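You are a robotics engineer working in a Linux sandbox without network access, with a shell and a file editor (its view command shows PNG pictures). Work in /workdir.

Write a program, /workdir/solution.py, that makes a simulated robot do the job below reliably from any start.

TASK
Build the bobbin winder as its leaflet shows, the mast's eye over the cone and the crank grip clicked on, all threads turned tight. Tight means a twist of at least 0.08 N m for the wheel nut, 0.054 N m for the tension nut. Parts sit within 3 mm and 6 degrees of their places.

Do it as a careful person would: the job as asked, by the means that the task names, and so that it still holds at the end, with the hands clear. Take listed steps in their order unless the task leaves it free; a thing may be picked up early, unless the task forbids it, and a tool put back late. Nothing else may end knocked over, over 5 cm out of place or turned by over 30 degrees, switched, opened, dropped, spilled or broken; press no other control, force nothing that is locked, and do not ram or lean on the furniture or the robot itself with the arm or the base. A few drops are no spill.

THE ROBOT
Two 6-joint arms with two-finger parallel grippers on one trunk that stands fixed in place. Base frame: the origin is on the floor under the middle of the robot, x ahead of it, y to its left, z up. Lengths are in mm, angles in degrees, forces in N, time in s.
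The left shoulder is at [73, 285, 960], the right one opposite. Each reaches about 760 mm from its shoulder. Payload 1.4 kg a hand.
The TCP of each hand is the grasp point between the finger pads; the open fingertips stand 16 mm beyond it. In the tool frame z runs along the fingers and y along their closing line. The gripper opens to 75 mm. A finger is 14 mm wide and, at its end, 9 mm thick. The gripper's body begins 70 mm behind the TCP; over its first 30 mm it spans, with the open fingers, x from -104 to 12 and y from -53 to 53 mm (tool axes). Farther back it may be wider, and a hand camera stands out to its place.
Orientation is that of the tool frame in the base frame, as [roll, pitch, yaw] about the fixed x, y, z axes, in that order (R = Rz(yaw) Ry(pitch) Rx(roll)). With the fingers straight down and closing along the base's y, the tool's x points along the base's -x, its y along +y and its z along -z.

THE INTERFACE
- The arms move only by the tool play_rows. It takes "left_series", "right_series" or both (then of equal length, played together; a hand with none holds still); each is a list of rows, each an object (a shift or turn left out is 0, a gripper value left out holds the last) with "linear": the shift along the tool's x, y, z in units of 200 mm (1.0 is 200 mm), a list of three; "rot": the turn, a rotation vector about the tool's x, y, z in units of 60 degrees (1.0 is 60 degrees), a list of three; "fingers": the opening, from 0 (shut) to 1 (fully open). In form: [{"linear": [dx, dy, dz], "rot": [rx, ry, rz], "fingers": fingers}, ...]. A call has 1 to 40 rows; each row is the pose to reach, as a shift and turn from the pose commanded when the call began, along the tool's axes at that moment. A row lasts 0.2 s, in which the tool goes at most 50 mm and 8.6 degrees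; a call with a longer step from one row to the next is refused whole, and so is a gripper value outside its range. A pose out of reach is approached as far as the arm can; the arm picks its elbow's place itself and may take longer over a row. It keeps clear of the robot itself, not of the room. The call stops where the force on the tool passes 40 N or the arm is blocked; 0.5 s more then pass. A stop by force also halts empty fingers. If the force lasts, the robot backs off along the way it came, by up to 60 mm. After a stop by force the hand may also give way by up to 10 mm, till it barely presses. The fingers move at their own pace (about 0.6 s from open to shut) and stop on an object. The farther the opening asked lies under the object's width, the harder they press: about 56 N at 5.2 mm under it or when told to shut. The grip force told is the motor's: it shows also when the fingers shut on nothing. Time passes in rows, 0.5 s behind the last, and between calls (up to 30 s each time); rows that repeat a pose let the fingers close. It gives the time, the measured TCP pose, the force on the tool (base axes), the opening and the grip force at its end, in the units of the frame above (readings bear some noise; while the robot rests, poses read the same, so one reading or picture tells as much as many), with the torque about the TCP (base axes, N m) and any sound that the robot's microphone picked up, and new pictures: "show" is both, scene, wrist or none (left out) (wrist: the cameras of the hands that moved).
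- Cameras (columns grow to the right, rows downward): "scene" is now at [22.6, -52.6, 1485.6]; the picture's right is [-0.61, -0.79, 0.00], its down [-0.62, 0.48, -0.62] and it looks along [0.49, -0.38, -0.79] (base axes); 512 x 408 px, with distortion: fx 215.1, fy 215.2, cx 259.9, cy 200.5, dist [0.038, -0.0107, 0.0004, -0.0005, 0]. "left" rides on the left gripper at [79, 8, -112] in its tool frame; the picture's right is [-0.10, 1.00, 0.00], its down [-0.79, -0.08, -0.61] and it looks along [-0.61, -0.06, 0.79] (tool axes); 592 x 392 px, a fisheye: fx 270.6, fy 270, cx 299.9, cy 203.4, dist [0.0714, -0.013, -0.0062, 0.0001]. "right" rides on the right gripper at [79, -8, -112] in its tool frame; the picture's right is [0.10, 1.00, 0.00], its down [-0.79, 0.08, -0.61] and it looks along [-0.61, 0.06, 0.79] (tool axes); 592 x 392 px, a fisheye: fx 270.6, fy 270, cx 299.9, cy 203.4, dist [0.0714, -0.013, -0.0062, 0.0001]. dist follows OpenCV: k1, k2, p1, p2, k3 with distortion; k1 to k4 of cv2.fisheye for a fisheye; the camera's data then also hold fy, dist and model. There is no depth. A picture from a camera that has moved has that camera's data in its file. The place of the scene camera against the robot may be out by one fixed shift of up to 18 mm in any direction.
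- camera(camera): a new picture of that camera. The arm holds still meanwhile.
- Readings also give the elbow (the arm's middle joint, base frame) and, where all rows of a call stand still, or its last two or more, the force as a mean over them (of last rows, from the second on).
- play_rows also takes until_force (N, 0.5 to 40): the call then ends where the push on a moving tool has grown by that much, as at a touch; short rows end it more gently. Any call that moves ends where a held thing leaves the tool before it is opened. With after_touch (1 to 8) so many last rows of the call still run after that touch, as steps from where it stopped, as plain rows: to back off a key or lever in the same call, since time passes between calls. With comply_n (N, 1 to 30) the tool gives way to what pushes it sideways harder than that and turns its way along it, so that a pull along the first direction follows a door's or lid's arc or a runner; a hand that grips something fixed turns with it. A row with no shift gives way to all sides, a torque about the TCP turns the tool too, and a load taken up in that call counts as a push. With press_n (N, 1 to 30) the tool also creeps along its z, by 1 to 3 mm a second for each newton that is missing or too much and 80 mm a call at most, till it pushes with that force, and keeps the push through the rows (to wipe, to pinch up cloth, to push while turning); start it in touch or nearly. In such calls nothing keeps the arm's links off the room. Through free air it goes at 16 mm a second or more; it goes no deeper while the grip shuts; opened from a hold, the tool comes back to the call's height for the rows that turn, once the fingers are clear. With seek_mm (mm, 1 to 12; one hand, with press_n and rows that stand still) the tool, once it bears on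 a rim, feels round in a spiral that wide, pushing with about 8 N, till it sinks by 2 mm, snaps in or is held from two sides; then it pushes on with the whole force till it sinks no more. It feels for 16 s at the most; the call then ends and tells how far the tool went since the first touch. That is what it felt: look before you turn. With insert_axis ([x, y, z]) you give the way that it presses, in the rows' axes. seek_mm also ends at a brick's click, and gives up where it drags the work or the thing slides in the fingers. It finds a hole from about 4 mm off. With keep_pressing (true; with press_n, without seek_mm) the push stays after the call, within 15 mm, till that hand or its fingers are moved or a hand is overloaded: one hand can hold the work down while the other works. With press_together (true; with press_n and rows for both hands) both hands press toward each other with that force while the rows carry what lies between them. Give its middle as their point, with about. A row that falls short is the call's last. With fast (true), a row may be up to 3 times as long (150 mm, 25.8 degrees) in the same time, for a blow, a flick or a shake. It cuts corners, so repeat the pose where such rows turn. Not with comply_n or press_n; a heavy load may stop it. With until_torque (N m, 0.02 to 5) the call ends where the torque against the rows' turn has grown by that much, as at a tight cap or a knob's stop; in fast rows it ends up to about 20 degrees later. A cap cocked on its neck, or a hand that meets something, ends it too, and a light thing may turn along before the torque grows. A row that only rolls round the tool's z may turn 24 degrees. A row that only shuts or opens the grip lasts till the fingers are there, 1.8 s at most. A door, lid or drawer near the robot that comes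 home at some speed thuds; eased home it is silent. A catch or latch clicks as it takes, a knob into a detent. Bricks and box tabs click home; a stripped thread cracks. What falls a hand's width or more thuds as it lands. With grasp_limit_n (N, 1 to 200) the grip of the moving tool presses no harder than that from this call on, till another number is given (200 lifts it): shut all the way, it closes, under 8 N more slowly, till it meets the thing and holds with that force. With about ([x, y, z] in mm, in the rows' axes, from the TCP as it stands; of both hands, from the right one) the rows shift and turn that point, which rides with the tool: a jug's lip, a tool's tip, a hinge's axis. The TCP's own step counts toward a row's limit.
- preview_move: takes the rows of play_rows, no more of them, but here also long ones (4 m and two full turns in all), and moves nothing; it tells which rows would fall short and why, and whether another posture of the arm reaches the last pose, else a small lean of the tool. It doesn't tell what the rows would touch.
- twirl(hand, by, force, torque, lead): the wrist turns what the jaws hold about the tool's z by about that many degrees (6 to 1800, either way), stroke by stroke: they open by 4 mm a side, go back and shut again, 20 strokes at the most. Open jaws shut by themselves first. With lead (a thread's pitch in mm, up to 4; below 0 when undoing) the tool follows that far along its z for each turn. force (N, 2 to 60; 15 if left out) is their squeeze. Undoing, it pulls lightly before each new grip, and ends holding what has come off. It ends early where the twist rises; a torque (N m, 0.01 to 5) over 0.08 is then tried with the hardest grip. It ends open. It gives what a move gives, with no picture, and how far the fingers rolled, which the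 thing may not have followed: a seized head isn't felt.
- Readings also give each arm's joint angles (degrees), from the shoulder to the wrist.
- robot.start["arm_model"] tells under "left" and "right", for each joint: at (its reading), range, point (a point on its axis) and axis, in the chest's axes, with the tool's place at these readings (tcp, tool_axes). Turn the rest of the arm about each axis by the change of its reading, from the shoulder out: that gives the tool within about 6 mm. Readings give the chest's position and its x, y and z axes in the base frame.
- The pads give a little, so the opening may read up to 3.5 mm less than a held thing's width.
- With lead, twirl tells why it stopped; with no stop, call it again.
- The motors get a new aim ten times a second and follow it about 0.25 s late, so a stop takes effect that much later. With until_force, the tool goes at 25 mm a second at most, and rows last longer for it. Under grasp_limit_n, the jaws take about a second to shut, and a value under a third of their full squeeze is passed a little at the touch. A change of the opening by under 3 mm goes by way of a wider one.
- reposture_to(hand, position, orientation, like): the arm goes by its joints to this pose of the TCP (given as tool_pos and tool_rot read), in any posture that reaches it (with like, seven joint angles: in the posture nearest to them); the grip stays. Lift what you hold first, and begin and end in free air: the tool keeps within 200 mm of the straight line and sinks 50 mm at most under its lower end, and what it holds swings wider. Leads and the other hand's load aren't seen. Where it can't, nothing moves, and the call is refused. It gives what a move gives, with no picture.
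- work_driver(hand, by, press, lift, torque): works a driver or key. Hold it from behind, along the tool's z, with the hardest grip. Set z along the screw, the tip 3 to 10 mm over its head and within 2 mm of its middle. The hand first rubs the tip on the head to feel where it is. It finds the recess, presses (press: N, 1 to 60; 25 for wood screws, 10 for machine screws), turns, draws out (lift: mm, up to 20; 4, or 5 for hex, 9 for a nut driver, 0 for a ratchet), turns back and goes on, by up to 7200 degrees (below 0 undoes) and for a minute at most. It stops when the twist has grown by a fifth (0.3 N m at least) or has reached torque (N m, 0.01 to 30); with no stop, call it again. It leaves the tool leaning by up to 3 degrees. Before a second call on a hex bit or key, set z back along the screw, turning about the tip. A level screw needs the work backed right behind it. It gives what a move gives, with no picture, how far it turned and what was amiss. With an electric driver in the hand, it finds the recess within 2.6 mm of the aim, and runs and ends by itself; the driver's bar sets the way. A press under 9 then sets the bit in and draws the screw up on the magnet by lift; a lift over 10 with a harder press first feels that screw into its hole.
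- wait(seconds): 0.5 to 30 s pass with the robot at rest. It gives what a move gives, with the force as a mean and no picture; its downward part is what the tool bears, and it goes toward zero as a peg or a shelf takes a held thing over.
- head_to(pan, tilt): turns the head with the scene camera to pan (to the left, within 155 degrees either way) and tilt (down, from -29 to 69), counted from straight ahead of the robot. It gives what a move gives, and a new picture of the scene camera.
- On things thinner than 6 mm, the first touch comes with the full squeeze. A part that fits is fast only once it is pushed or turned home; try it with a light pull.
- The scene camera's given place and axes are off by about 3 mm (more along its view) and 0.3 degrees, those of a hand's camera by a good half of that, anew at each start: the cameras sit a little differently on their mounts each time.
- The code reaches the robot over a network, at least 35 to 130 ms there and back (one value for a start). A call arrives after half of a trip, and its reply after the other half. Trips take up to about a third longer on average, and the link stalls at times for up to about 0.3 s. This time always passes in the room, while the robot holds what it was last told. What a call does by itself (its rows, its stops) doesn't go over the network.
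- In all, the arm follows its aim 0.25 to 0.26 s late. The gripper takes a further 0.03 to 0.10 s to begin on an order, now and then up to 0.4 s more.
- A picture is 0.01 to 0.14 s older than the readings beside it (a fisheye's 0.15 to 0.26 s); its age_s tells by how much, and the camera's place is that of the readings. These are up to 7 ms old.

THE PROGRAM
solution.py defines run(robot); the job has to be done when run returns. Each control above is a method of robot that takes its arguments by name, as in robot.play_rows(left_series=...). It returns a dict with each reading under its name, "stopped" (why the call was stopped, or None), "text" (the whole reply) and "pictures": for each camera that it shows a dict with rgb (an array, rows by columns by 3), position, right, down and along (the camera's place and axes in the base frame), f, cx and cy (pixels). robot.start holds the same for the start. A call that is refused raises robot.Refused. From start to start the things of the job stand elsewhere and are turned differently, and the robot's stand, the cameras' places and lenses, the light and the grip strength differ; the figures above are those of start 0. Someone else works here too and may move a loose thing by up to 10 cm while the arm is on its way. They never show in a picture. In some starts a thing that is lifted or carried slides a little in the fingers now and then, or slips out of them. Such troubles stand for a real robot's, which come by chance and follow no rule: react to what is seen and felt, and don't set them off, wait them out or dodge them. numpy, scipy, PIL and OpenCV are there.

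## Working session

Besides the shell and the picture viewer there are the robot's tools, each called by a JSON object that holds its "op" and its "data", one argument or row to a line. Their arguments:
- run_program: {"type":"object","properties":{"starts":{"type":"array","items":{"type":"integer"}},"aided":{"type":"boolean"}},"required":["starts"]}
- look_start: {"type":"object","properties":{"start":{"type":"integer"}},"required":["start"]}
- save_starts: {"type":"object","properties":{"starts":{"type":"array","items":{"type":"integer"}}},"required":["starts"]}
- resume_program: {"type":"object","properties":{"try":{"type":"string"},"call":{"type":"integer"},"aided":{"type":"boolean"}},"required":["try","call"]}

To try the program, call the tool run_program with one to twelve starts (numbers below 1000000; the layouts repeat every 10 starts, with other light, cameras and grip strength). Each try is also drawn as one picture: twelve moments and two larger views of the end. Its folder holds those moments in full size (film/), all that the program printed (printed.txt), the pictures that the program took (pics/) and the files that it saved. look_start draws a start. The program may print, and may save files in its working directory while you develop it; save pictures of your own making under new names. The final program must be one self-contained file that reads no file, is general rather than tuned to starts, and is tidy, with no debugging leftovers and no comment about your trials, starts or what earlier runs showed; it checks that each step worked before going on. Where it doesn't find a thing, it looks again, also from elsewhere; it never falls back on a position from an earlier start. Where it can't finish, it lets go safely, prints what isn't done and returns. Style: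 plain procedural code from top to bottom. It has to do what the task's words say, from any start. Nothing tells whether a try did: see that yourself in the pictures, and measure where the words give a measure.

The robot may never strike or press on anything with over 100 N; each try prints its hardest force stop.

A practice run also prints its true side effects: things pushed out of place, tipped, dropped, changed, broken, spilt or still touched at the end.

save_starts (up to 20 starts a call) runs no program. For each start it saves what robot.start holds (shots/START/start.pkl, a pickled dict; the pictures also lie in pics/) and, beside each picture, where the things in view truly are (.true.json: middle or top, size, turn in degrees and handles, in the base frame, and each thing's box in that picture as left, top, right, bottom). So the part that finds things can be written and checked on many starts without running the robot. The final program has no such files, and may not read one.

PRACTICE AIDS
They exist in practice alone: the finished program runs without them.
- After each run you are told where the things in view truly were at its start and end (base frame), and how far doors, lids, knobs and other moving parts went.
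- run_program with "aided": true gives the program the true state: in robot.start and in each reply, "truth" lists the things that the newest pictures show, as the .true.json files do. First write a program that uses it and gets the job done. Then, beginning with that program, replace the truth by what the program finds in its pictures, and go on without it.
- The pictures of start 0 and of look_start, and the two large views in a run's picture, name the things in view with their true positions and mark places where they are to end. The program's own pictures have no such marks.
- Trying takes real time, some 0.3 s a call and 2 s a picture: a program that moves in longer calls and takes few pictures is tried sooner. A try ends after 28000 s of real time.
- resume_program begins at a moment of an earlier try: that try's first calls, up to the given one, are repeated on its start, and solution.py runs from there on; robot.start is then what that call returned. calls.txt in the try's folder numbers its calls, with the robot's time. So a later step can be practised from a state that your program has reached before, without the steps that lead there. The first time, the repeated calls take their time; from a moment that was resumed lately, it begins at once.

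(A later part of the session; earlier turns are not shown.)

{"op": "run_program", "data": {
  "starts": [90,91,92,93,94,95,96,97,98,99],
  "aided": true
}}

```text
start 90: the program ran to its end; ended at 1448 s after 715 calls; force stops 0; side effects: none; picture: runs/028_start90/film.png
truly, at the start (base frame, mm): winder base middle [572.0, -241.0, 772.0], turned -82.0 degrees; thrust washer middle [402.0, -104.0, 755.0], turned -80.0 degrees; drive wheel middle [468.0, -608.0, 753.0], turned 116.0 degrees; winder spindle middle [496.0, -476.0, 758.0], turned 66.0 degrees; rubber tyre middle [407.0, -299.0, 744.0], turned -126.0 degrees; plastic bobbin middle [342.0, -234.0, 746.0], turned -16.0 degrees; tension disc middle [412.0, -163.0, 755.0], turned -80.0 degrees; tension disc middle [422.0, -222.0, 755.0], turned -80.0 degrees; tension spring middle [383.0, -387.0, 748.0], turned 47.0 degrees; cone rod middle [589.0, -444.0, 788.0], turned -81.0 degrees; cone seat middle [356.0, -513.0, 754.0], turned 75.0 degrees; winding cone middle [280.0, -401.0, 788.0], turned 39.0 degrees; thread mast middle [524.0, -548.0, 748.0], turned 77.0 degrees; wheel nut middle [424.0, -436.0, 745.0], turned 25.0 degrees; crank grip middle [459.0, -349.0, 757.0], turned 119.0 degrees; tension nut middle [296.0, -256.0, 745.0], turned -93.0 degrees
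truly, at the end (base frame, mm): winder base middle [572.0, -241.0, 772.0], turned -82.0 degrees; drive wheel middle [579.0, -293.0, 778.0], turned -136.0 degrees; winder spindle middle [587.0, -348.0, 779.0], turned 22.0 degrees; rubber tyre middle [587.0, -348.0, 769.0], turned 171.0 degrees; plastic bobbin middle [587.0, -347.0, 788.0], turned -48.0 degrees; tension disc middle [543.0, -220.0, 780.0], turned -80.0 degrees; tension disc middle [543.0, -220.0, 775.0], turned -21.0 degrees; tension spring middle [542.0, -220.0, 790.0], turned 84.0 degrees; cone rod middle [553.0, -147.0, 788.0], turned -61.0 degrees; cone seat middle [553.0, -148.0, 774.0], turned 124.0 degrees; winding cone middle [554.0, -147.0, 812.0], turned 107.0 degrees; thread mast middle [572.0, -170.0, 824.0], turned -82.0 degrees; wheel nut middle [579.0, -293.0, 797.0], turned -93.0 degrees; crank grip middle [557.0, -269.0, 792.0], turned 86.0 degrees; tension nut middle [543.0, -220.0, 803.0], turned 34.0 degrees; rivet post middle [340.0, 150.0, 752.0], turned -90.0 degrees

start 91: the program ran to its end; ended at 1444 s after 703 calls; force stops 0; side effects: none; picture: runs/028_start91/film.png
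truly, at the start (base frame, mm): winder base middle [465.0, 166.0, 772.0], turned -33.0 degrees; thrust washer middle [266.0, 175.0, 755.0], turned -42.0 degrees; drive wheel middle [453.0, -85.0, 753.0], turned 125.0 degrees; winder spindle middle [250.0, 81.0, 758.0], turned 180.0 degrees; rubber tyre middle [396.0, 36.0, 744.0], turned -114.0 degrees; plastic bobbin middle [206.0, 208.0, 746.0], turned 58.0 degrees; tension disc middle [311.0, 135.0, 755.0], turned -42.0 degrees; tension disc middle [355.0, 95.0, 755.0], turned -42.0 degrees; tension spring middle [320.0, -62.0, 748.0], turned -120.0 degrees; cone rod middle [642.0, -20.0, 788.0], turned -44.0 degrees; cone seat middle [618.0, -129.0, 754.0], turned 120.0 degrees; winding cone middle [496.0, -254.0, 788.0], turned 149.0 degrees; thread mast middle [513.0, -150.0, 765.0], turned 40.0 degrees; wheel nut middle [368.0, -47.0, 745.0], turned 169.0 degrees; crank grip middle [211.0, 11.0, 757.0], turned -85.0 degrees; tension nut middle [292.0, -10.0, 745.0], turned 162.0 degrees
truly, at the end (base frame, mm): winder base middle [465.0, 166.0, 772.0], turned -33.0 degrees; drive wheel middle [508.0, 138.0, 778.0], turned -155.0 degrees; winder spindle middle [555.0, 107.0, 779.0], turned -141.0 degrees; rubber tyre middle [554.0, 107.0, 769.0], turned -113.0 degrees; plastic bobbin middle [554.0, 107.0, 788.0], turned -131.0 degrees; tension disc middle [430.0, 159.0, 780.0], turned -34.0 degrees; tension disc middle [430.0, 159.0, 775.0], turned -13.0 degrees; cone seat middle [382.0, 214.0, 774.0], turned -169.0 degrees; winding cone middle [384.0, 214.0, 812.0], turned -151.0 degrees; thread mast middle [412.0, 214.0, 824.0], turned -33.0 degrees; wheel nut middle [508.0, 137.0, 797.0], turned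 83.0 degrees; crank grip middle [495.0, 167.0, 792.0], turned 47.0 degrees; tension nut middle [430.0, 159.0, 803.0], turned -2.0 degrees; strap ring middle [202.0, 336.0, 755.0], turned -45.0 degrees; ring saddle middle [163.0, 297.0, 757.0], turned -45.0 degrees; leather washer middle [237.0, 371.0, 755.0], turned -45.0 degrees

start 92: the program ran to its end; ended at 2379 s after 1162 calls; force stops 0; side effects: none; picture: runs/028_start92/film.png
truly, at the start (base frame, mm): winder base middle [544.0, 168.0, 772.0], turned 141.0 degrees; thrust washer middle [368.0, 122.0, 755.0], turned -43.0 degrees; drive wheel middle [632.0, -73.0, 753.0], turned -133.0 degrees; winder spindle middle [456.0, -102.0, 758.0], turned -34.0 degrees; rubber tyre middle [388.0, -8.0, 744.0], turned -118.0 degrees; plastic bobbin middle [293.0, 42.0, 746.0], turned 127.0 degrees; tension disc middle [411.0, 81.0, 755.0], turned -43.0 degrees; tension disc middle [455.0, 39.0, 755.0], turned -43.0 degrees; tension spring middle [475.0, 104.0, 748.0], turned 170.0 degrees; cone rod middle [690.0, 64.0, 788.0], turned -41.0 degrees; cone seat middle [540.0, -34.0, 754.0], turned 119.0 degrees; winding cone middle [526.0, -196.0, 788.0], turned 33.0 degrees; thread mast middle [692.0, -200.0, 748.0], turned 101.0 degrees; wheel nut middle [445.0, -36.0, 745.0], turned -64.0 degrees; crank grip middle [335.0, 221.0, 757.0], turned 14.0 degrees; tension nut middle [658.0, -183.0, 745.0], turned -73.0 degrees
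truly, at the end (base frame, mm): winder base middle [544.0, 168.0, 772.0], turned 141.0 degrees; drive wheel middle [503.0, 201.0, 778.0], turned -39.0 degrees; winder spindle middle [460.0, 237.0, 779.0], turned -29.0 degrees; rubber tyre middle [460.0, 237.0, 769.0], turned -114.0 degrees; plastic bobbin middle [460.0, 237.0, 788.0], turned 142.0 degrees; tension disc middle [580.0, 172.0, 775.0], turned -19.0 degrees; tension disc middle [579.0, 173.0, 780.0], turned -29.0 degrees; tension spring middle [578.0, 173.0, 790.0], turned 175.0 degrees; cone seat middle [621.0, 113.0, 774.0], turned 156.0 degrees; winding cone middle [619.0, 115.0, 812.0], turned 69.0 degrees; thread mast middle [591.0, 114.0, 824.0], turned 140.0 degrees; wheel nut middle [504.0, 201.0, 797.0], turned 174.0 degrees; crank grip middle [483.0, 176.0, 792.0], turned 69.0 degrees; tension nut middle [579.0, 172.0, 803.0], turned 46.0 degrees; ring saddle middle [205.0, 325.0, 757.0], turned -45.0 degrees; ring saddle middle [269.0, 262.0, 757.0], turned -45.0 degrees
Trying the tension nut again: the fingers missed the tension nut
Trying the mast again: the fingers missed the mast
Trying the mast again: the fingers missed the mast
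Trying the mast again: the fingers missed the mast

start 93: the program ran to its end; ended at 1541 s after 804 calls; force stops 0; side effects: none; picture: runs/028_start93/film.png
truly, at the start (base frame, mm): winder base middle [487.0, -197.0, 772.0], turned -90.0 degrees; thrust washer middle [340.0, -14.0, 755.0], turned -81.0 degrees; drive wheel middle [343.0, -314.0, 753.0], turned -98.0 degrees; winder spindle middle [208.0, -16.0, 758.0], turned 98.0 degrees; rubber tyre middle [215.0, -149.0, 744.0], turned 131.0 degrees; plastic bobbin middle [262.0, -315.0, 746.0], turned 50.0 degrees; tension disc middle [349.0, -73.0, 755.0], turned -81.0 degrees; tension disc middle [358.0, -133.0, 755.0], turned -81.0 degrees; tension spring middle [247.0, -240.0, 748.0], turned 157.0 degrees; cone rod middle [490.0, -403.0, 788.0], turned -89.0 degrees; cone seat middle [313.0, -211.0, 754.0], turned 174.0 degrees; winding cone middle [288.0, -473.0, 788.0], turned 137.0 degrees; thread mast middle [428.0, -465.0, 748.0], turned -136.0 degrees; wheel nut middle [352.0, 73.0, 745.0], turned -74.0 degrees; crank grip middle [474.0, -4.0, 757.0], turned 34.0 degrees; tension nut middle [213.0, -345.0, 745.0], turned 145.0 degrees
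truly, at the end (base frame, mm): winder base middle [487.0, -197.0, 772.0], turned -90.0 degrees; drive wheel middle [487.0, -249.0, 778.0], turned -120.0 degrees; winder spindle middle [486.0, -305.0, 779.0], turned -11.0 degrees; rubber tyre middle [486.0, -304.0, 769.0], turned 12.0 degrees; plastic bobbin middle [486.0, -304.0, 788.0], turned 51.0 degrees; tension disc middle [462.0, -172.0, 780.0], turned -110.0 degrees; tension disc middle [461.0, -172.0, 775.0], turned -40.0 degrees; tension spring middle [461.0, -171.0, 790.0], turned -93.0 degrees; cone rod middle [482.0, -102.0, 788.0], turned -52.0 degrees; cone seat middle [481.0, -102.0, 774.0], turned 173.0 degrees; winding cone middle [480.0, -103.0, 812.0], turned -113.0 degrees; thread mast middle [498.0, -128.0, 825.0], turned -90.0 degrees; wheel nut middle [486.0, -249.0, 797.0], turned 96.0 degrees; crank grip middle [459.0, -233.0, 792.0], turned -25.0 degrees; tension nut middle [462.0, -172.0, 803.0], turned 1.0 degrees; rivet post middle [240.0, 250.0, 752.0], turned -90.0 degrees
Trying the cone again: the cone didn't go on

start 94: the program ran to its end; ended at 1758 s after 844 calls; force stops 0; side effects: none; picture: runs/028_start94/film.png
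truly, at the start (base frame, mm): winder base middle [552.0, 203.0, 772.0], turned -48.0 degrees; thrust washer middle [338.0, 206.0, 755.0], turned -45.0 degrees; drive wheel middle [575.0, -41.0, 753.0], turned 77.0 degrees; winder spindle middle [356.0, 59.0, 758.0], turned -127.0 degrees; rubber tyre middle [393.0, 295.0, 744.0], turned -150.0 degrees; plastic bobbin middle [313.0, 82.0, 746.0], turned 162.0 degrees; tension disc middle [380.0, 164.0, 755.0], turned -45.0 degrees; tension disc middle [423.0, 121.0, 755.0], turned -45.0 degrees; tension spring middle [551.0, -161.0, 748.0], turned -141.0 degrees; cone rod middle [681.0, 81.0, 788.0], turned -39.0 degrees; cone seat middle [497.0, 51.0, 754.0], turned 132.0 degrees; winding cone middle [619.0, -138.0, 788.0], turned 131.0 degrees; thread mast middle [664.0, -70.0, 749.0], turned 81.0 degrees; wheel nut middle [258.0, 188.0, 745.0], turned 70.0 degrees; crank grip middle [430.0, 194.0, 757.0], turned -174.0 degrees; tension nut middle [663.0, 16.0, 745.0], turned -163.0 degrees
truly, at the end (base frame, mm): winder base middle [552.0, 203.0, 772.0], turned -48.0 degrees; drive wheel middle [586.0, 164.0, 778.0], turned 173.0 degrees; winder spindle middle [624.0, 123.0, 779.0], turned -118.0 degrees; rubber tyre middle [624.0, 123.0, 769.0], turned 169.0 degrees; plastic bobbin middle [624.0, 122.0, 788.0], turned -171.0 degrees; tension disc middle [516.0, 205.0, 775.0], turned -28.0 degrees; tension disc middle [516.0, 204.0, 780.0], turned -39.0 degrees; tension spring middle [517.0, 204.0, 790.0], turned -104.0 degrees; cone seat middle [485.0, 270.0, 774.0], turned 169.0 degrees; winding cone middle [484.0, 269.0, 812.0], turned 159.0 degrees; thread mast middle [513.0, 262.0, 824.0], turned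 -47.0 degrees; wheel nut middle [587.0, 164.0, 797.0], turned 9.0 degrees; crank grip middle [590.0, 196.0, 792.0], turned -116.0 degrees; tension nut middle [516.0, 204.0, 803.0], turned 28.0 degrees; ring saddle middle [233.0, 368.0, 757.0], turned -45.0 degrees; dome nut middle [208.0, 287.0, 746.0], turned -45.0 degrees
Trying the disc again: the left arm was stopped: stopped in row 7 (left hand): the held thing left the tool; the commanded pose is now the measured one
Trying the disc again: the disc isn't where it was
Trying the spring again: the spring isn't where it was

start 95: the program ran to its end; ended at 938 s after 466 calls; force stops 0; side effects: none; picture: runs/028_start95/film.png
truly, at the start (base frame, mm): winder base middle [486.0, 178.0, 772.0], turned -45.0 degrees; thrust washer middle [280.0, 213.0, 755.0], turned -74.0 degrees; drive wheel middle [529.0, -59.0, 753.0], turned -41.0 degrees; winder spindle middle [549.0, 242.0, 758.0], turned -138.0 degrees; rubber tyre middle [686.0, -59.0, 744.0], turned -55.0 degrees; plastic bobbin middle [629.0, -114.0, 746.0], turned 37.0 degrees; tension disc middle [297.0, 156.0, 755.0], turned -74.0 degrees; tension disc middle [314.0, 98.0, 755.0], turned -74.0 degrees; tension spring middle [470.0, 10.0, 748.0], turned -104.0 degrees; cone rod middle [652.0, 85.0, 788.0], turned -30.0 degrees; cone seat middle [257.0, 35.0, 754.0], turned 22.0 degrees; winding cone middle [518.0, -224.0, 788.0], turned -180.0 degrees; thread mast middle [716.0, 6.0, 759.0], turned -5.0 degrees; wheel nut middle [377.0, 33.0, 745.0], turned 78.0 degrees; crank grip middle [333.0, -16.0, 757.0], turned -59.0 degrees; tension nut middle [506.0, 44.0, 745.0], turned -64.0 degrees
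truly, at the end (base frame, mm): winder base middle [486.0, 178.0, 772.0], turned -45.0 degrees; drive wheel middle [523.0, 142.0, 778.0], turned -64.0 degrees; winder spindle middle [562.0, 102.0, 779.0], turned -148.0 degrees; rubber tyre middle [722.0, -29.0, 744.0], turned 147.0 degrees; plastic bobbin middle [629.0, -114.0, 746.0], turned 37.0 degrees; tension disc middle [297.0, 156.0, 755.0], turned -74.0 degrees; tension disc middle [314.0, 98.0, 755.0], turned -74.0 degrees; tension spring middle [470.0, 10.0, 748.0], turned -104.0 degrees; cone rod middle [652.0, 85.0, 788.0], turned -30.0 degrees; cone seat middle [257.0, 35.0, 754.0], turned 22.0 degrees; winding cone middle [518.0, -224.0, 788.0], turned -180.0 degrees; thread mast middle [716.0, 6.0, 759.0], turned -5.0 degrees; wheel nut middle [523.0, 141.0, 797.0], turned -79.0 degrees; crank grip middle [494.0, 128.0, 792.0], turned 12.0 degrees; tension nut middle [506.0, 44.0, 745.0], turned -64.0 degrees; ring saddle middle [198.0, 332.0, 757.0], turned -45.0 degrees
Trying the washer again: the left arm was stopped: stopped in row 7 (left hand): the held thing left the tool; the commanded pose is now the measured one
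Trying the washer again: the washer isn't where it was
Trying the tyre again: the tyre isn't where it was
Trying the tyre again: the fingers missed the tyre
Trying the tyre again: no hand can bring the tyre to its place
Trying the tyre again: no hand can bring the tyre to its place
Trying the tyre again: no hand can bring the tyre to its place
Trying the tyre again: no hand can bring the tyre to its place
Trying the tyre again: no hand can bring the tyre to its place
Trying the tyre again: no hand can bring the tyre to its place
Trying the tyre again: no hand can bring the tyre to its place
Trying the tyre again: no hand can bring the tyre to its place
Not done (the tyre could not be fitted): tyre, bobbin, disc, disc, spring, tension nut, rod, seat, cone, mast

start 96: the program ran to its end; ended at 2774 s after 1244 calls; force stops 0; side effects: none; picture: runs/028_start96/film.png
truly, at the start (base frame, mm): winder base middle [432.0, 217.0, 772.0], turned -50.0 degrees; thrust washer middle [252.0, 123.0, 755.0], turned -81.0 degrees; drive wheel middle [531.0, -44.0, 753.0], turned 117.0 degrees; winder spindle middle [371.0, -124.0, 758.0], turned -7.0 degrees; rubber tyre middle [249.0, 266.0, 744.0], turned -25.0 degrees; plastic bobbin middle [344.0, -71.0, 746.0], turned 146.0 degrees; tension disc middle [262.0, 64.0, 755.0], turned -81.0 degrees; tension disc middle [271.0, 5.0, 755.0], turned -81.0 degrees; tension spring middle [433.0, -165.0, 748.0], turned 29.0 degrees; cone rod middle [584.0, 90.0, 788.0], turned -46.0 degrees; cone seat middle [701.0, -28.0, 754.0], turned -160.0 degrees; winding cone middle [534.0, -212.0, 788.0], turned 8.0 degrees; thread mast middle [680.0, -105.0, 750.0], turned -49.0 degrees; wheel nut middle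 [438.0, 75.0, 745.0], turned -21.0 degrees; crank grip middle [366.0, 145.0, 757.0], turned 0.0 degrees; tension nut middle [411.0, -38.0, 745.0], turned -139.0 degrees
truly, at the end (base frame, mm): winder base middle [432.0, 217.0, 772.0], turned -49.0 degrees; drive wheel middle [465.0, 178.0, 778.0], turned -150.0 degrees; winder spindle middle [502.0, 135.0, 779.0], turned 2.0 degrees; rubber tyre middle [502.0, 135.0, 769.0], turned 1.0 degrees; plastic bobbin middle [503.0, 135.0, 788.0], turned 157.0 degrees; tension disc middle [397.0, 220.0, 775.0], turned -29.0 degrees; tension disc middle [396.0, 220.0, 780.0], turned -40.0 degrees; tension spring middle [397.0, 220.0, 790.0], turned 63.0 degrees; cone seat middle [367.0, 286.0, 774.0], turned -124.0 degrees; winding cone middle [367.0, 286.0, 812.0], turned 31.0 degrees; thread mast middle [466.0, 259.0, 824.0], turned 131.0 degrees; wheel nut middle [466.0, 177.0, 797.0], turned -111.0 degrees; crank grip middle [450.0, 205.0, 792.0], turned -26.0 degrees; tension nut middle [397.0, 220.0, 803.0], turned 54.0 degrees; strap ring middle [202.0, 336.0, 755.0], turned -45.0 degrees; ring saddle middle [163.0, 297.0, 757.0], turned -45.0 degrees
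Trying the cone again: the right arm was stopped: stopped in row 12 (right hand): the held thing left the tool; the commanded pose is now the measured one
Trying the mast again: the fingers missed the mast
Trying the mast again: the fingers missed the mast
Trying the mast again: the fingers missed the mast
Trying the mast again: the fingers missed the mast
Trying the mast again: the fingers missed the mast
Trying the mast again: the right arm was stopped: stopped in row 13 (right hand): the held thing left the tool; the commanded pose is now the measured one
Trying the mast again: the fingers missed the mast
Trying the mast again: the mast isn't where it was
Trying the mast again: the left arm was stopped: stopped in row 11 (left hand): the held thing left the tool; the commanded pose is now the measured one
Not done (the mast could not be fitted): mast

start 97: the program ran to its end; ended at 1384 s after 688 calls; force stops 0; side effects: none; picture: runs/028_start97/film.png
truly, at the start (base frame, mm): winder base middle [522.0, -210.0, 772.0], turned 72.0 degrees; thrust washer middle [390.0, -170.0, 755.0], turned -90.0 degrees; drive wheel middle [421.0, -620.0, 753.0], turned -175.0 degrees; winder spindle middle [270.0, -196.0, 758.0], turned 98.0 degrees; rubber tyre middle [356.0, -527.0, 744.0], turned -84.0 degrees; plastic bobbin middle [364.0, -92.0, 746.0], turned 90.0 degrees; tension disc middle [390.0, -230.0, 755.0], turned -90.0 degrees; tension disc middle [390.0, -290.0, 755.0], turned -90.0 degrees; tension spring middle [507.0, -611.0, 748.0], turned 75.0 degrees; cone rod middle [577.0, -500.0, 788.0], turned -94.0 degrees; cone seat middle [365.0, -367.0, 754.0], turned -65.0 degrees; winding cone middle [504.0, -404.0,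 788.0], turned -48.0 degrees; thread mast middle [366.0, -508.0, 748.0], turned -156.0 degrees; wheel nut middle [318.0, -102.0, 745.0], turned -124.0 degrees; crank grip middle [329.0, -197.0, 757.0], turned 177.0 degrees; tension nut middle [440.0, -412.0, 745.0], turned 163.0 degrees
truly, at the end (base frame, mm): winder base middle [522.0, -210.0, 772.0], turned 72.0 degrees; thrust washer middle [538.0, -160.0, 763.0], turned -79.0 degrees; drive wheel middle [538.0, -160.0, 778.0], turned -95.0 degrees; rubber tyre middle [554.0, -107.0, 769.0], turned -31.0 degrees; plastic bobbin middle [555.0, -107.0, 788.0], turned 85.0 degrees; tension disc middle [537.0, -241.0, 775.0], turned -58.0 degrees; tension disc middle [538.0, -241.0, 780.0], turned -118.0 degrees; tension spring middle [537.0, -241.0, 790.0], turned 99.0 degrees; cone rod middle [497.0, -301.0, 788.0], turned -71.0 degrees; cone seat middle [497.0, -301.0, 774.0], turned -52.0 degrees; winding cone middle [495.0, -301.0, 812.0], turned -25.0 degrees; thread mast middle [489.0, -273.0, 824.0], turned 72.0 degrees; wheel nut middle [538.0, -160.0, 797.0], turned 77.0 degrees; crank grip middle [506.0, -157.0, 792.0], turned 160.0 degrees; tension nut middle [538.0, -241.0, 803.0], turned -5.0 degrees; disc board middle [390.0, -230.0, 746.0], turned -90.0 degrees

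start 98: the program ran to its end; ended at 1673 s after 825 calls; force stops 0; side effects: none; picture: runs/028_start98/film.png
truly, at the start (base frame, mm): winder base middle [523.0, 51.0, 772.0], turned -35.0 degrees; thrust washer middle [325.0, 85.0, 755.0], turned -45.0 degrees; drive wheel middle [540.0, -182.0, 753.0], turned -48.0 degrees; winder spindle middle [264.0, 121.0, 758.0], turned 173.0 degrees; rubber tyre middle [302.0, -31.0, 744.0], turned 124.0 degrees; plastic bobbin middle [523.0, -289.0, 746.0], turned -155.0 degrees; tension disc middle [368.0, 42.0, 755.0], turned -45.0 degrees; tension disc middle [410.0, 0.0, 755.0], turned -45.0 degrees; tension spring middle [347.0, -106.0, 748.0], turned -52.0 degrees; cone rod middle [696.0, -54.0, 788.0], turned -59.0 degrees; cone seat middle [426.0, 216.0, 754.0], turned 157.0 degrees; winding cone middle [583.0, -265.0, 788.0], turned -67.0 degrees; thread mast middle [655.0, -100.0, 764.0], turned 22.0 degrees; wheel nut middle [393.0, -123.0, 745.0], turned -121.0 degrees; crank grip middle [472.0, -73.0, 757.0], turned 88.0 degrees; tension nut middle [291.0, 176.0, 745.0], turned 112.0 degrees
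truly, at the end (base frame, mm): winder base middle [523.0, 51.0, 772.0], turned -35.0 degrees; drive wheel middle [565.0, 22.0, 778.0], turned -66.0 degrees; winder spindle middle [611.0, -11.0, 779.0], turned -149.0 degrees; rubber tyre middle [611.0, -11.0, 769.0], turned 146.0 degrees; plastic bobbin middle [611.0, -11.0, 788.0], turned -125.0 degrees; tension disc middle [488.0, 46.0, 780.0], turned -35.0 degrees; cone seat middle [443.0, 102.0, 774.0], turned 147.0 degrees; winding cone middle [442.0, 102.0, 812.0], turned -17.0 degrees; thread mast middle [472.0, 101.0, 824.0], turned -35.0 degrees; wheel nut middle [565.0, 21.0, 797.0], turned 89.0 degrees; crank grip middle [536.0, 9.0, 792.0], turned 88.0 degrees; tension nut middle [488.0, 45.0, 803.0], turned -45.0 degrees; strap ring middle [209.0, 329.0, 755.0], turned -45.0 degrees; ring saddle middle [170.0, 290.0, 757.0], turned -45.0 degrees; strap ring middle [272.0, 265.0, 755.0], turned -45.0 degrees; leather washer middle [244.0, 364.0, 755.0], turned -45.0 degrees

start 99: the program ran to its end; ended at 2943 s after 1387 calls; force stops 0; side effects: none; picture: runs/028_start99/film.png
truly, at the start (base frame, mm): winder base middle [563.0, 168.0, 772.0], turned 135.0 degrees; thrust washer middle [337.0, 119.0, 755.0], turned -36.0 degrees; drive wheel middle [642.0, -179.0, 753.0], turned -144.0 degrees; winder spindle middle [519.0, 50.0, 758.0], turned -122.0 degrees; rubber tyre middle [389.0, 216.0, 744.0], turned -160.0 degrees; plastic bobbin middle [544.0, -93.0, 746.0], turned -173.0 degrees; tension disc middle [385.0, 84.0, 755.0], turned -36.0 degrees; tension disc middle [434.0, 48.0, 755.0], turned -36.0 degrees; tension spring middle [612.0, -29.0, 748.0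], turned -113.0 degrees; cone rod middle [663.0, 25.0, 789.0], turned -50.0 degrees; cone seat middle [487.0, -10.0, 754.0], turned 117.0 degrees; winding cone middle [489.0, -120.0, 788.0], turned 81.0 degrees; thread mast middle [734.0, -23.0, 765.0], turned 39.0 degrees; wheel nut middle [424.0, 150.0, 745.0], turned -14.0 degrees; crank grip middle [274.0, 219.0, 757.0], turned -55.0 degrees; tension nut middle [325.0, 12.0, 745.0], turned -144.0 degrees
truly, at the end (base frame, mm): winder base middle [563.0, 168.0, 772.0], turned 135.0 degrees; drive wheel middle [527.0, 205.0, 778.0], turned -46.0 degrees; winder spindle middle [487.0, 244.0, 779.0], turned -132.0 degrees; rubber tyre middle [487.0, 244.0, 769.0], turned 159.0 degrees; plastic bobbin middle [487.0, 245.0, 788.0], turned -124.0 degrees; tension disc middle [599.0, 168.0, 780.0], turned -25.0 degrees; tension disc middle [599.0, 168.0, 775.0], turned -14.0 degrees; tension spring middle [599.0, 167.0, 790.0], turned -103.0 degrees; cone seat middle [634.0, 104.0, 774.0], turned 151.0 degrees; winding cone middle [633.0, 103.0, 812.0], turned 112.0 degrees; thread mast middle [604.0, 110.0, 824.0], turned 135.0 degrees; wheel nut middle [526.0, 205.0, 797.0], turned -157.0 degrees; crank grip middle [504.0, 183.0, 792.0], turned 46.0 degrees; tension nut middle [599.0, 168.0, 803.0], turned 23.0 degrees; ring saddle middle [233.0, 297.0, 757.0], turned -45.0 degrees; strap ring middle [272.0, 336.0, 755.0], turned -45.0 degrees
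Trying the rod again: the fingers missed the mast
Trying the rod again: the mast isn't where it was
Trying the mast again: the fingers missed the mast
Trying the mast again: no hand can bring the mast to its place
Trying the mast again: no hand can bring the mast to its place
Trying the mast again: the mast isn't where it was
Trying the mast again: the mast isn't where it was
```

```bash
cd /workdir; W=150; awk '/STEP tyre 0/,/STEP tyre 3/' runs/028_start95/log.txt | cut -c1-170; echo; awk '/STEP washer 0/,/RESULT washer/' runs/028_start95/log.txt | cut -c1-170
```

```text
[332 680] STEP tyre 0
[337 693]   see tyre insp 0.66 0.78 [-1.4  2.8 -3.4]
[337 693]  pick tyre right tilt 50 at [-6.  3. 18.]
[338 699]   takeover moved [-0.1  1.  -1.6  1.1  0.   0.1] 5.7
[340 700]   see tyre pick 0.31 0.36 [1.  1.8 1.9]
[340 700] PRINT Trying the tyre again: the tyre isn't where it was
[348 716] STEP tyre 1
[353 728]   see tyre insp 0.74 0.82 [ 4.6  3.4 -0.9]
[353 728]  pick tyre right tilt 50 at [-7.  2. 18.]
[356 736]   see tyre pick 0.77 0.8 [ 2.   1.8 -0.1]
[359 742]   see tyre pick 0.56 0.71 [0.2 0.  0.2]
[360 744] PRINT Trying the tyre again: the fingers missed the tyre
[364 749]   takeover moved [ 0.2  0.   1.  -0.   0.  -0.1] 1.0
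[368 759] STEP tyre 2
[371 764]   see tyre insp 0.17 0.02 [4.7 6.  0.9]
[376 777]   see tyre insp 0.17 0.06 [3.5 3.7 1.3]
[376 777]  FIND AGAIN tyre
[380 781]   takeover moved [-0.  -0.3  0.4 -0.2  0.1  0. ] 1.8
[384 793]  find tyre True 2 [ 0.9 -4.4 -0.5  0. ]
[384 793] PRINT Trying the tyre again: no hand can bring the tyre to its place
[390 802] STEP tyre 3

[76 156] STEP washer 0
[79 163]   see washer insp 0.88 0.92 [-1.4  1.6  1. ]
[79 163]  pick washer left tilt 20 at [ 3.  0. 15.]
[82 168]   see washer pick 0.82 0.75 [ 1.7 -0.2  0.8]
[85 174]   see washer pick 0.73 0.72 [-1.1  1.   1.1]
[87 177]   TEXT stopped in row 7 (left hand): the held thing left the tool; the commanded pose is now the measured one ['stopped in row 7 (left hand): the held thing left
[87 177] PRINT Trying the washer again: the left arm was stopped: stopped in row 7 (left hand): the held thing left the tool; the commanded pose is now the measured one
[93 186] STEP washer 1
[96 191]   see washer insp 0.43 0.7 [ 1.1 -0.  -0.7]
[96 191]  pick washer left tilt 20 at [ 3.  1. 15.]
[99 195]   see washer pick 0.31 0.14 [-4.2  1.8 -1.9]
[99 195] PRINT Trying the washer again: the washer isn't where it was
[105 204] STEP washer 2
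[108 209]   see washer insp 0.42 0.79 [ 0.5 -0.  -0.6]
[111 213]   see washer insp 0.26 0.11 [-4.2 -4.3 -0.2]
[111 213]  FIND AGAIN washer
[121 232]   takeover moved [ 0.   0.2 -0.5  0.3  0.1  0. ] 3.3
[136 270]  find board False 7 
[136 270]  find washer True 7 [ 1.5  2.2 -0.6  0. ]
[136 270]  pick washer left tilt 25 at [ 4. -0. 15.]
[139 278]   see washer pick 0.77 0.75 [1.1 0.8 0.4]
[142 284]   see washer pick 0.68 0.7 [-0.8  1.1  0.5]
[145 288]  picked w 20.7 sc 0.65 slip [ 0.2  0.6 -0.  -0.5 -0.1  0.7] err [0.5 2.6 0.3 1. ]
[145 288]  work yaw -160.0 stroke 0.0 tilt 24
[148 293]   near [-0.1  0.6 15.1] true [-0.4  0.7 15.5  1. ] slip [-0.5 -0.1  0.6] sc 0.68 0.63
[150 295]   near [ 0.4 -0.9  4.5] true [-0.4 -0.7  4.5  1. ] slip [-0.5 -0.1  0.7] sc 0.69 0.64
[151 299]   in? True [-2.  -0.2 -5.8]
[156 308]   push 3 [ -0.9  -0.  -34.1]
[157 308]   touch [  0.3   0.1 -33.6] true [ -1.1   0.  -33.5   1. ] slip [-0.5  0.1  0.7] sc 0.73 0.64
[157 308]   lowered True
[161 312]  seated True 1 seen [-0.2  0.1 -0.3] true [-0.4  0.7  0.5  0. ]
[161 312] RESULT washer True cpu 74
```

```bash
cd /workdir; awk '/STEP mast 0/,/END/' runs/028_start96/log.txt | grep -E "STEP|PRINT|pick|see|laid|inspect|eye|seated|FIND|find|lowered" | cut -c1-150
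```

```text
[742 1564] STEP mast 0
[753 1585]  inspect mast True [-3.3 -0.9  0.3 92. ]
[753 1585]  pick mast right tilt 53 at [-60. -47. 150.]
[756 1606]   see mast pick 0.61 0.84 [-0.8 -1.6 -0.4]
[760 1615]   see mast pick 0.31 0.87 [ 0.3  0.6 -0.1]
[764 1624] PRINT Trying the mast again: the fingers missed the mast
[772 1639] STEP mast 1
[783 1659]  inspect mast True [-7.5  3.3 -1.8 92. ]
[783 1659]  pick mast right tilt 54 at [-61. -48. 150.]
[786 1677]   see mast pick 0.51 0.84 [-0.9  3.1 -1.4]
[790 1686]   see mast pick 0.67 0.88 [ 0.3  0.2 -0.7]
[794 1695] PRINT Trying the mast again: the fingers missed the mast
[802 1710] STEP mast 2
[813 1730]  inspect mast True [-7.8  3.  -1.6 92. ]
[813 1730]  pick mast right tilt 54 at [-61. -48. 150.]
[816 1761]   see mast pick 0.44 0.92 [-0.8  3.1 -0.7]
[820 1769]   see mast pick 0.6 0.93 [-0.3 -0.  -0.6]
[824 1778] PRINT Trying the mast again: the fingers missed the mast
[832 1794] STEP mast 3
[843 1812]  inspect mast True [-3.1 -0.8  0.4 92. ]
[843 1812]  pick mast right tilt 61 at [-60. -46. 149.]
[846 1831]   see mast pick 0.53 0.84 [-1.7 -1.  -1.9]
[850 1839]   see mast pick 0.34 0.99 [ 0.5  0.7 -0.3]
[856 1853] PRINT Trying the mast again: the fingers missed the mast
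[864 1868] STEP mast 4
[873 1881]  inspect mast True [-0.5  0.6  0.5 92. ]
[873 1881]  pick mast right tilt 42 at [ 1. -7. 52.]
[878 1916]   see mast pick 0.54 0.92 [ 0.7 -1.8  1.9]
[882 1924]   see mast pick 0.31 0.89 [ 1.5  0.7 -1.1]
[885 1930] PRINT Trying the mast again: the fingers missed the mast
[893 1945] STEP mast 5
[902 1958]  inspect mast True [ 4.9  0.5  0.6 92. ]
[902 1958]  pick mast right tilt 43 at [ 1. -7. 52.]
[907 1995]   see mast pick 0.58 0.88 [ 4.7 -3.8  2.5]
[911 2003]   see mast pick 0.5 0.89 [-0.6 -0.2  0.7]
[916 2011]  picked w 0.8 sc 0.32 slip [ 0.2 -0.2  0.2  0.2  0.2  0.4] err [-2.4 -1.5 -3.7 92. ]
[918 2017] PRINT Trying the mast again: the right arm was stopped: stopped in row 13 (right hand): the held thing left the tool; the commanded pose is
[926 2031] STEP mast 6
[935 2045]  inspect mast False [  83.2   74.  -154.5   92. ]
[935 2045]  FIND AGAIN mast
[946 2068]  find mast True 3 [298.9   7.4  -0.7  92. ]
[946 2068]  pick mast right tilt 49 at [  6.  -3. 136.]
[949 2085]   see mast pick 0.52 0.85 [1.4 2.  0.2]
[953 2094]   see mast pick 0.44 0.77 [ 0.1  0.1 -0. ]
[959 2107] PRINT Trying the mast again: the fingers missed the mast
[967 2123] STEP mast 7
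[976 2137]  inspect mast False [301.   -1.2  -6.9  92. ]
[976 2137]  FIND AGAIN mast
[979 2142]  find mast True 1 [ 42.2  65.9 -33.5  92. ]
[979 2142]  pick mast left tilt -42 at [-18. -16. 163.]
[982 2152]   see mast pick 0.3 0.97 [ 2.4  1.  -0.5]
[982 2152] PRINT Trying the mast again: the mast isn't where it was
[988 2161] STEP mast 8
[997 2178]  inspect mast True [-0.6 -6.4  0.9 92. ]
[997 2178]  pick mast right tilt 39 at [-3.  6. 99.]
[1002 2206]   see mast pick 0.58 0.87 [1.  0.5 2.4]
[1004 2209]   see mast pick 0.46 0.85 [-0.3 -3.1  1.6]
[1009 2217]  picked w 2.2 sc 0.32 slip [ 0.   0.1 -0.3 -0.5  0.9 -1. ] err [-1.9 -5.2 -2.7 92. ]
[1017 2232]  laid mast [ 492. -160.  746.] err [-2.  -2.1  0.7 92. ]
[1028 2254]  inspect mast True [-4.9 -3.1  4.4 92. ]
[1028 2254]  pick mast left tilt 43 at [ -4.   6. 111.]
[1031 2277]   see mast pick 0.66 0.92 [-1.1 -0.2  1.1]
[1033 2281]   see mast pick 0.64 0.9 [-0.5  0.5  1.3]
[1038 2289]  picked w 2.1 sc 0.37 slip [-0.2 -0.  -0.5  0.1 -0.3 -4.2] err [-9.  -0.6  0.2 91. ]
[1040 2295] PRINT Trying the mast again: the left arm was stopped: stopped in row 11 (left hand): the held thing left the tool; the commanded pose is 
[1046 2303] STEP mast 9
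[1055 2319]  inspect mast False [  81.4  -46.3 -131.5   92. ]
[1055 2319]  FIND AGAIN mast
[1061 2330]  find mast True 2 [-2.7 -5.7 -0.6 92. ]
[1061 2330]  pick mast left tilt 22 at [ -5.   7. 107.]
[1064 2355]   see mast pick 0.71 0.8 [-2.2 -0.1 -0.7]
[1068 2364]   see mast pick 0.26 0.76 [0.5 0.2 0. ]
[1073 2372]  picked w 2.2 sc 0.61 slip [ 0.2  0.1 -0.1  0.1  0.7  0.2] err [-2.1 -2.2 -0.3 92. ]
[1081 2386]  laid mast [ 472. -167.  746.] err [ -5.6   4.9 -14.6  92. ]
[1090 2401]  inspect mast True [-5.  -2.9  2.5 92. ]
[1090 2401]  pick mast left tilt 43 at [ -4.   6. 111.]
[1093 2428]   see mast pick 0.61 0.94 [ 6.1 -1.6 -0.7]
[1097 2436]   see mast pick 0.47 0.9 [-1.5 -0.6 -0.2]
[1102 2444]  picked w 2.2 sc 0.34 slip [-0.1 -0.2 -0.   0.4  0.   0.2] err [-9.5 -5.8  3.8 93. ]
[1126 2511]   lowered False
[1150 2568]   lowered False
[1170 2612]   lowered False
[1186 2643]   lowered False
[1207 2697]   lowered False
[1232 2750]   lowered True
[1239 2762]  seated True 2 seen [-0.  -0.1 -0. ] true [ 0.1 -0.4 -0.4  2. ]
[1239 2762]  eye False -179.36
[1239 2762] PRINT Not done (the mast could not be fitted): mast
```

```bash
cd /workdir; cat dev/pics.py; cat dev/calls.py; python dev/calls.py 028_start96 757 765; SC=1.5 COLS=2 python dev/pics.py 028_start96:756,760,786,790
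```

```text
# pics.py run:n,n ... : raw pictures with the last held fit
exec(open('/workdir/dev/common.py').read())
ims=[]; sc=float(os.environ.get('SC',1))
for arg in sys.argv[1:]:
    r,ns=arg.split(':'); run,L=load(r); allv=[e[1] for e in L if e[0]=='view']
    for n in map(int,ns.split(',')):
        n=min(allv,key=lambda m:abs(m-n)); v=get_view(run,L,n); im=canvas(v,sc,.8); txt=''
        fs=[e for e in L if e[0]=='fit' and e[1]==n and isinstance(e[2],str)]; best={}
        for e in fs:
            if e[2] not in best or e[5]>=best[e[2]][5]: best[e[2]]=e
        for (k,e),col in zip(best.items(),[(0,255,0),(0,0,255),(255,255,0),(255,0,255)]*5):
            v.T=e[7]; txt+=f' {k} {e[5]:.2f}/{e[6]}'
            if not os.environ.get('RAW'): draw(im,v,SHAPES[k],e[4],sc,col,e[8],9)
        ims.append(label(im[::-1,::-1] if os.environ.get('FLIP') else im,f'{r[-2:]}:{n}{txt}'))
sheet(ims,int(os.environ.get('COLS',3)))
exec(open('/workdir/dev/common.py').read())
run,L=load(sys.argv[1]); a,b=int(sys.argv[2]),int(sys.argv[3]); job.arms={h:Record(fault=AS_READ) for h in HANDS}; aim={}
for e in L:
    if e[0]!='call': continue
    n,name,k,r=e[1:]
    if name=='start': aim={h:reading(r,h) for h in HANDS}
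    if 'clock' not in r: continue
    for h in HANDS:
        rows=k.get(h+'_series')
        if name=='reposture_to' and k['hand']==h: aim[h]=pose(Rotation.from_euler('xyz',k['orientation'],degrees=True).as_matrix(),k['position'])
        elif rows and 'linear' in rows[-1]: aim[h]=aim[h]@motion(np.r_[np.multiply(rows[-1]['rot'],60),np.multiply(rows[-1]['linear'],200)])
        if a<=n<=b and (rows or k.get('hand')==h):
            q=joints_for(h,reading(r,h),AS_READ); ex=[l for l in r['text'].split('\n') if l.strip() and not l.startswith(('left','right','chest','head','clock'))]
            print(n,name[:4],h[0],len(rows or []),'q',q.round(1),'aim-q',(joints_for(h,aim[h],AS_READ)-q).round(1),'d',(aim[h]-reading(r,h))[:3,3].round(0),'F',r[h+'_wrist_force'],'w',r[h+'_grip_width'],r['stopped'] or '',ex or '')
    if r.get('stopped'): aim={h:reading(r,h) for h in HANDS}
757 play r 14 q [ 23.2  82.1  39.7   5.1 -14.  -82.7] aim-q [ 0.2  1.  -0.3  0.2 -0.  -0.2] d [ -4.   1. -11.] F [-2.0, -0.8, 1.4] w 17.8  
758 play r 10 q [ 23.1  81.6  40.8   4.3 -13.7 -82.6] aim-q [ 0.2  0.9  0.3 -0.  -0.3 -0.3] d [ -4.   0. -12.] F [-0.8, 0.1, 1.5] w 17.8  
759 play r 10 q [ 23.   81.   42.5   2.6 -13.7 -82.9] aim-q [ 0.2  0.9  0.1  0.7 -0.3  0. ] d [ -5.  -1. -14.] F [-2.4, -1.4, 2.3] w 17.8  
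761 play r 9 q [ 23.1  82.   39.7   5.3 -13.6 -82.7] aim-q [ 0.3  1.1 -0.2  0.  -0.4 -0.2] d [ -3.   1. -11.] F [-1.9, -0.9, 2.3] w 17.8  
762 play r 10 q [ 23.1  81.3  41.5   4.  -13.8 -82.8] aim-q [ 0.2  1.2 -0.4  0.3 -0.2 -0.1] d [ -4.   1. -12.] F [-1.6, -1.2, 2.1] w 17.8  
763 play r 10 q [ 23.   81.   42.3   3.3 -13.6 -82.6] aim-q [ 0.3  1.   0.2  0.1 -0.4 -0.3] d [ -5.   0. -14.] F [-3.0, -0.7, 2.2] w 17.8  
764 play r 2 q [ 23.   81.   42.6   3.  -13.7 -82.6] aim-q [ 0.2  1.  -0.2  0.4 -0.3 -0.3] d [ -4.   0. -12.] F [-0.2, -0.2, 0.4] w 0.0  
765 play r 2 q [ 23.   81.1  41.9   3.7 -13.7 -82.6] aim-q [ 0.1 -0.1  0.6 -0.7  0.   0.1] d [-1.  1. -1.] F [-1.9, -0.2, 1.2] w 0.0  
```

View /workdir/out/a.png

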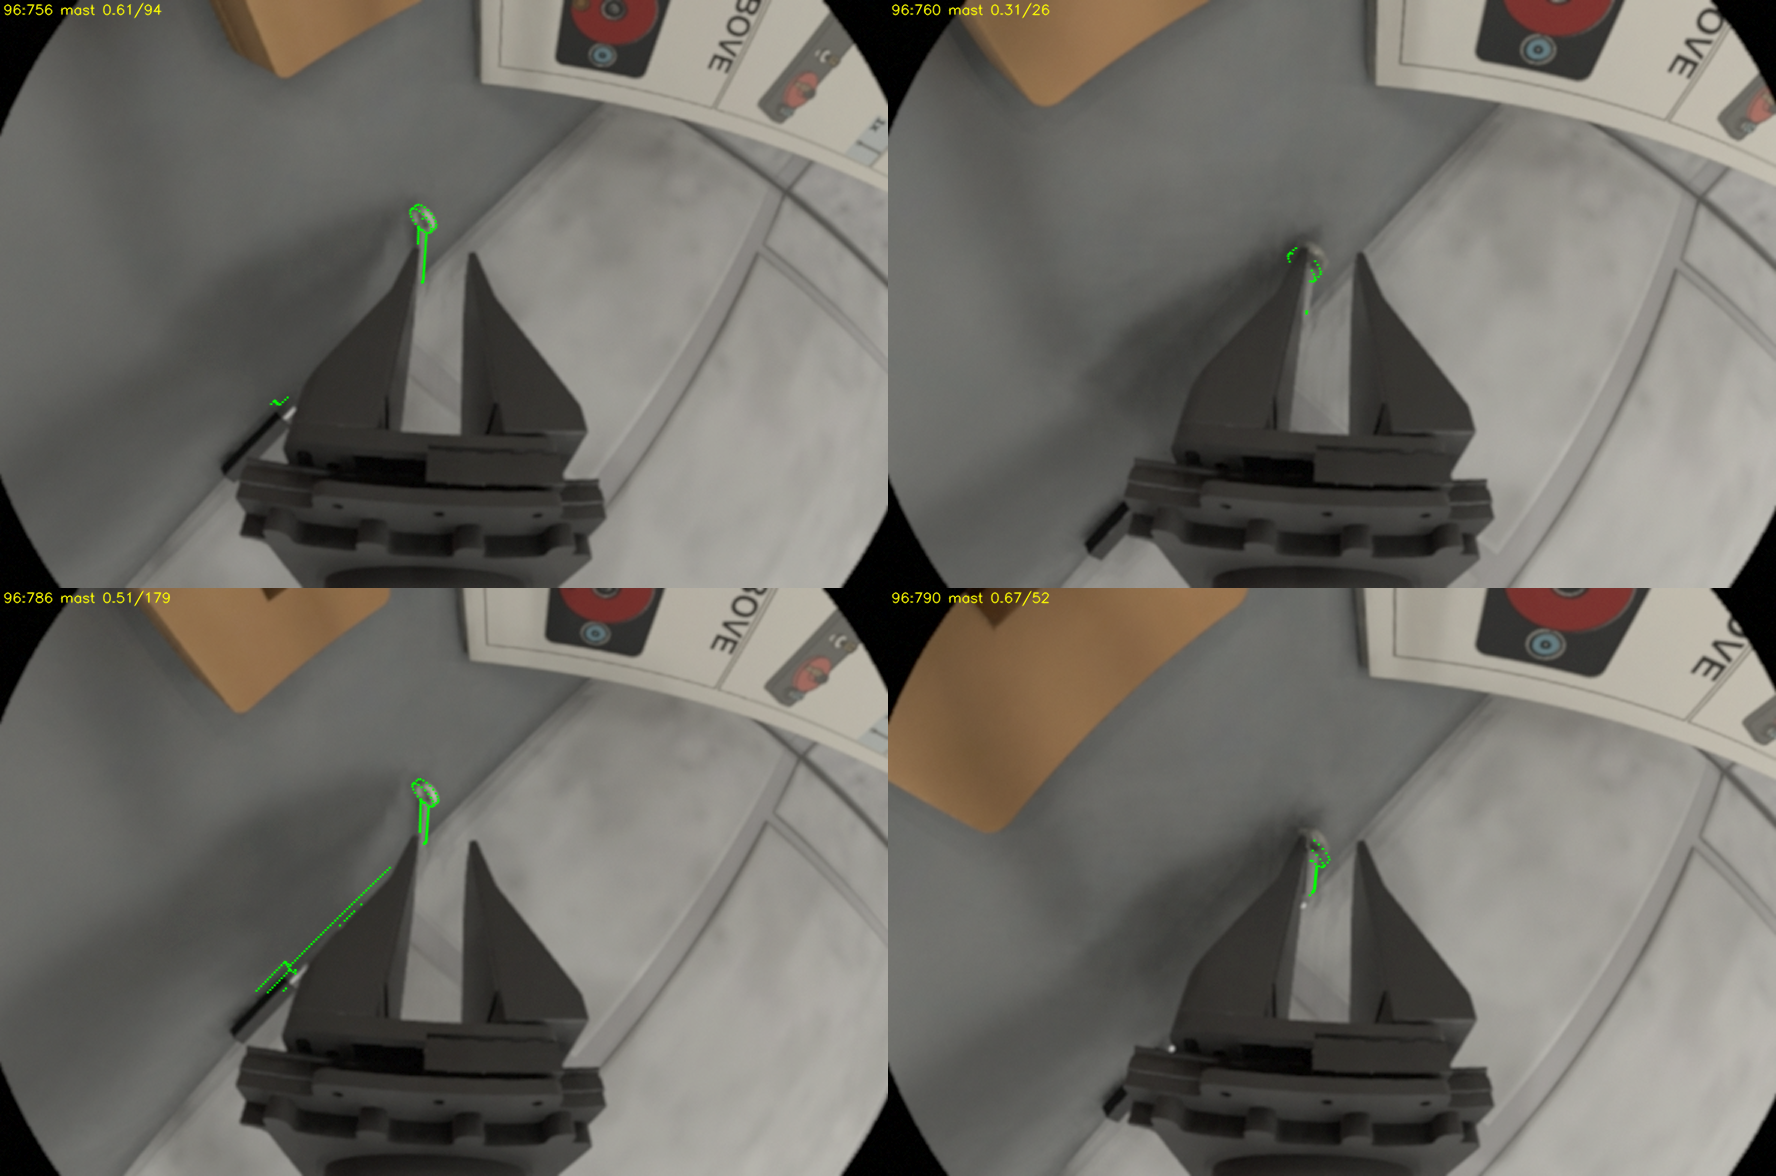

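```bash
cd /workdir; python dev/calls.py 028_start95 338 362; SC=1.5 COLS=2 python dev/pics.py 028_start95:337,340,356,359
```

```text
338 repo r 0 q [ 23.2  69.3  34.8  42.  -10.2 -11.6] aim-q [ 0.1 -1.   1.6 -1.1 -0.  -0.1] d [-0.  1.  3.] F [-2.5, -1.3, 0.9] w 74.8  
339 play r 5 q [20.2 64.4 60.7 10.7  0.   1.2] aim-q [-0.1  0.5 -1.4 -0.2  0.2  0.2] d [7. 1. 4.] F [-1.9, -1.8, -0.2] w 40.9  
341 play r 2 q [20.2 64.2 60.7 10.4  0.   1.2] aim-q [-0.   0.2 -0.1  0.3  0.  -0. ] d [-1. -1. -3.] F [0.3, 0.3, -0.1] w 40.9  
342 play r 2 q [20.2 64.2 60.8 10.3 -0.1  1.1] aim-q [-0.   0.3 -0.2  0.4  0.1  0. ] d [-1. -0. -3.] F [1.1, 0.3, 0.9] w 55.2  
343 play r 6 q [20.4 53.  74.   8.3 -0.1  1.2] aim-q [ 0.2 -0.5  0.1  0.2 -0.3 -0.3] d [-1.  2.  4.] F [-0.3, -0.1, -0.4] w 55.2  
344 repo r 0 q [20.3 53.  74.1  8.1 -0.1  1.2] aim-q [ 0.1 -0.  -0.1  0.1 -0.  -0. ] d [0. 1. 0.] F [-0.9, -0.4, -0.2] w 55.2  
345 play r 24 q [ -2.6 -21.7 114.7  80.9   1.4   3.1] aim-q [-0.1 -0.4  0.4  0.3  0.2  0. ] d [-3.  0. -1.] F [-0.3, 0.0, 0.1] w 55.2  
346 repo l 0 q [ -1.5 -22.3 114.7  75.9  -1.1  -3.8] aim-q [-0.  -0.   0.   0.   0.1  0.1] d [-0.  0.  0.] F [-0.6, -0.9, -0.3] w 30.3  
347 play l 16 q [-15.9  56.1  41.   82.7  -1.4  -3.5] aim-q [-0.1  0.7 -0.9  0.5 -0.   0.1] d [ 0. -1. -1.] F [-0.8, 1.0, -0.4] w 74.9  
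349 repo l 0 q [-15.9  56.2  40.8  82.7  -1.4  -3.4] aim-q [-0.  -0.1  0.2  0.   0.  -0.1] d [-1. -0. -0.] F [0.9, 0.0, 0.7] w 74.9  
350 play l 15 q [ -1.3 -22.1 114.3  76.3  -1.   -3.8] aim-q [ 0.2 -0.3  0.5 -0.5  0.  -0.1] d [ 0.  1. -1.] F [-0.3, -1.0, -0.1] w 74.9  
351 repo r 0 q [ -2.6 -21.8 114.7  80.9   1.3   3.1] aim-q [-0.  -0.   0.  -0.   0.1 -0.1] d [ 0.  0. -0.] F [0.3, 0.7, -1.4] w 55.2  
352 play r 25 q [ 23.6  68.6  35.8  41.3 -10.2 -11.6] aim-q [ 0.1 -0.4  2.8 -1.8 -0.1 -0.3] d [ -3.  -1. -10.] F [0.6, 0.0, 0.5] w 74.9  
354 repo r 0 q [ 23.6  68.9  35.8  41.4 -10.1 -11.6] aim-q [ 0.  -0.3  0.  -0.1 -0.1 -0.1] d [1. 1. 4.] F [-0.4, -1.0, -0.2] w 74.9  
355 play r 6 q [18.9 66.  56.9 12.8  5.3  5.6] aim-q [-0.1  0.4 -0.7 -0.6  0.2  0.2] d [5. 0. 2.] F [-3.6, -2.0, 0.1] w 41.1  
357 play r 15 q [19.4 84.8 27.7 21.7  5.1  5.2] aim-q [ 0.1 -0.1  0.8 -0.1  0.1  0.3] d [-3.  1. -4.] F [-0.1, -0.2, 1.2] w 41.1  
358 play r 9 q [19.4 84.9 28.1 21.7  5.1  5.4] aim-q [ 0.2  0.1  0.4 -0.3  0.1  0.1] d [-2.  2. -3.] F [-0.5, -0.3, 0.1] w 41.1  
360 play r 2 q [19.4 84.3 29.3 20.9  5.2  5.5] aim-q [ 0.2  0.6 -0.8  0.5  0.   0.1] d [-1.  2. -3.] F [-1.7, 0.0, 0.1] w 0.2  
361 play r 2 q [19.3 84.8 27.9 21.6  5.2  5.5] aim-q [ 0.1 -0.5  1.3 -0.7 -0.   0. ] d [-1.  1. -1.] F [-0.5, -0.8, -0.1] w 0.2  
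362 play r 2 q [19.3 83.7 30.9 20.1  5.2  5.5] aim-q [ 0.   0.7 -1.7  0.9  0.   0. ] d [1. 1. 2.] F [-2.1, -1.2, 0.0] w 13.9  
```

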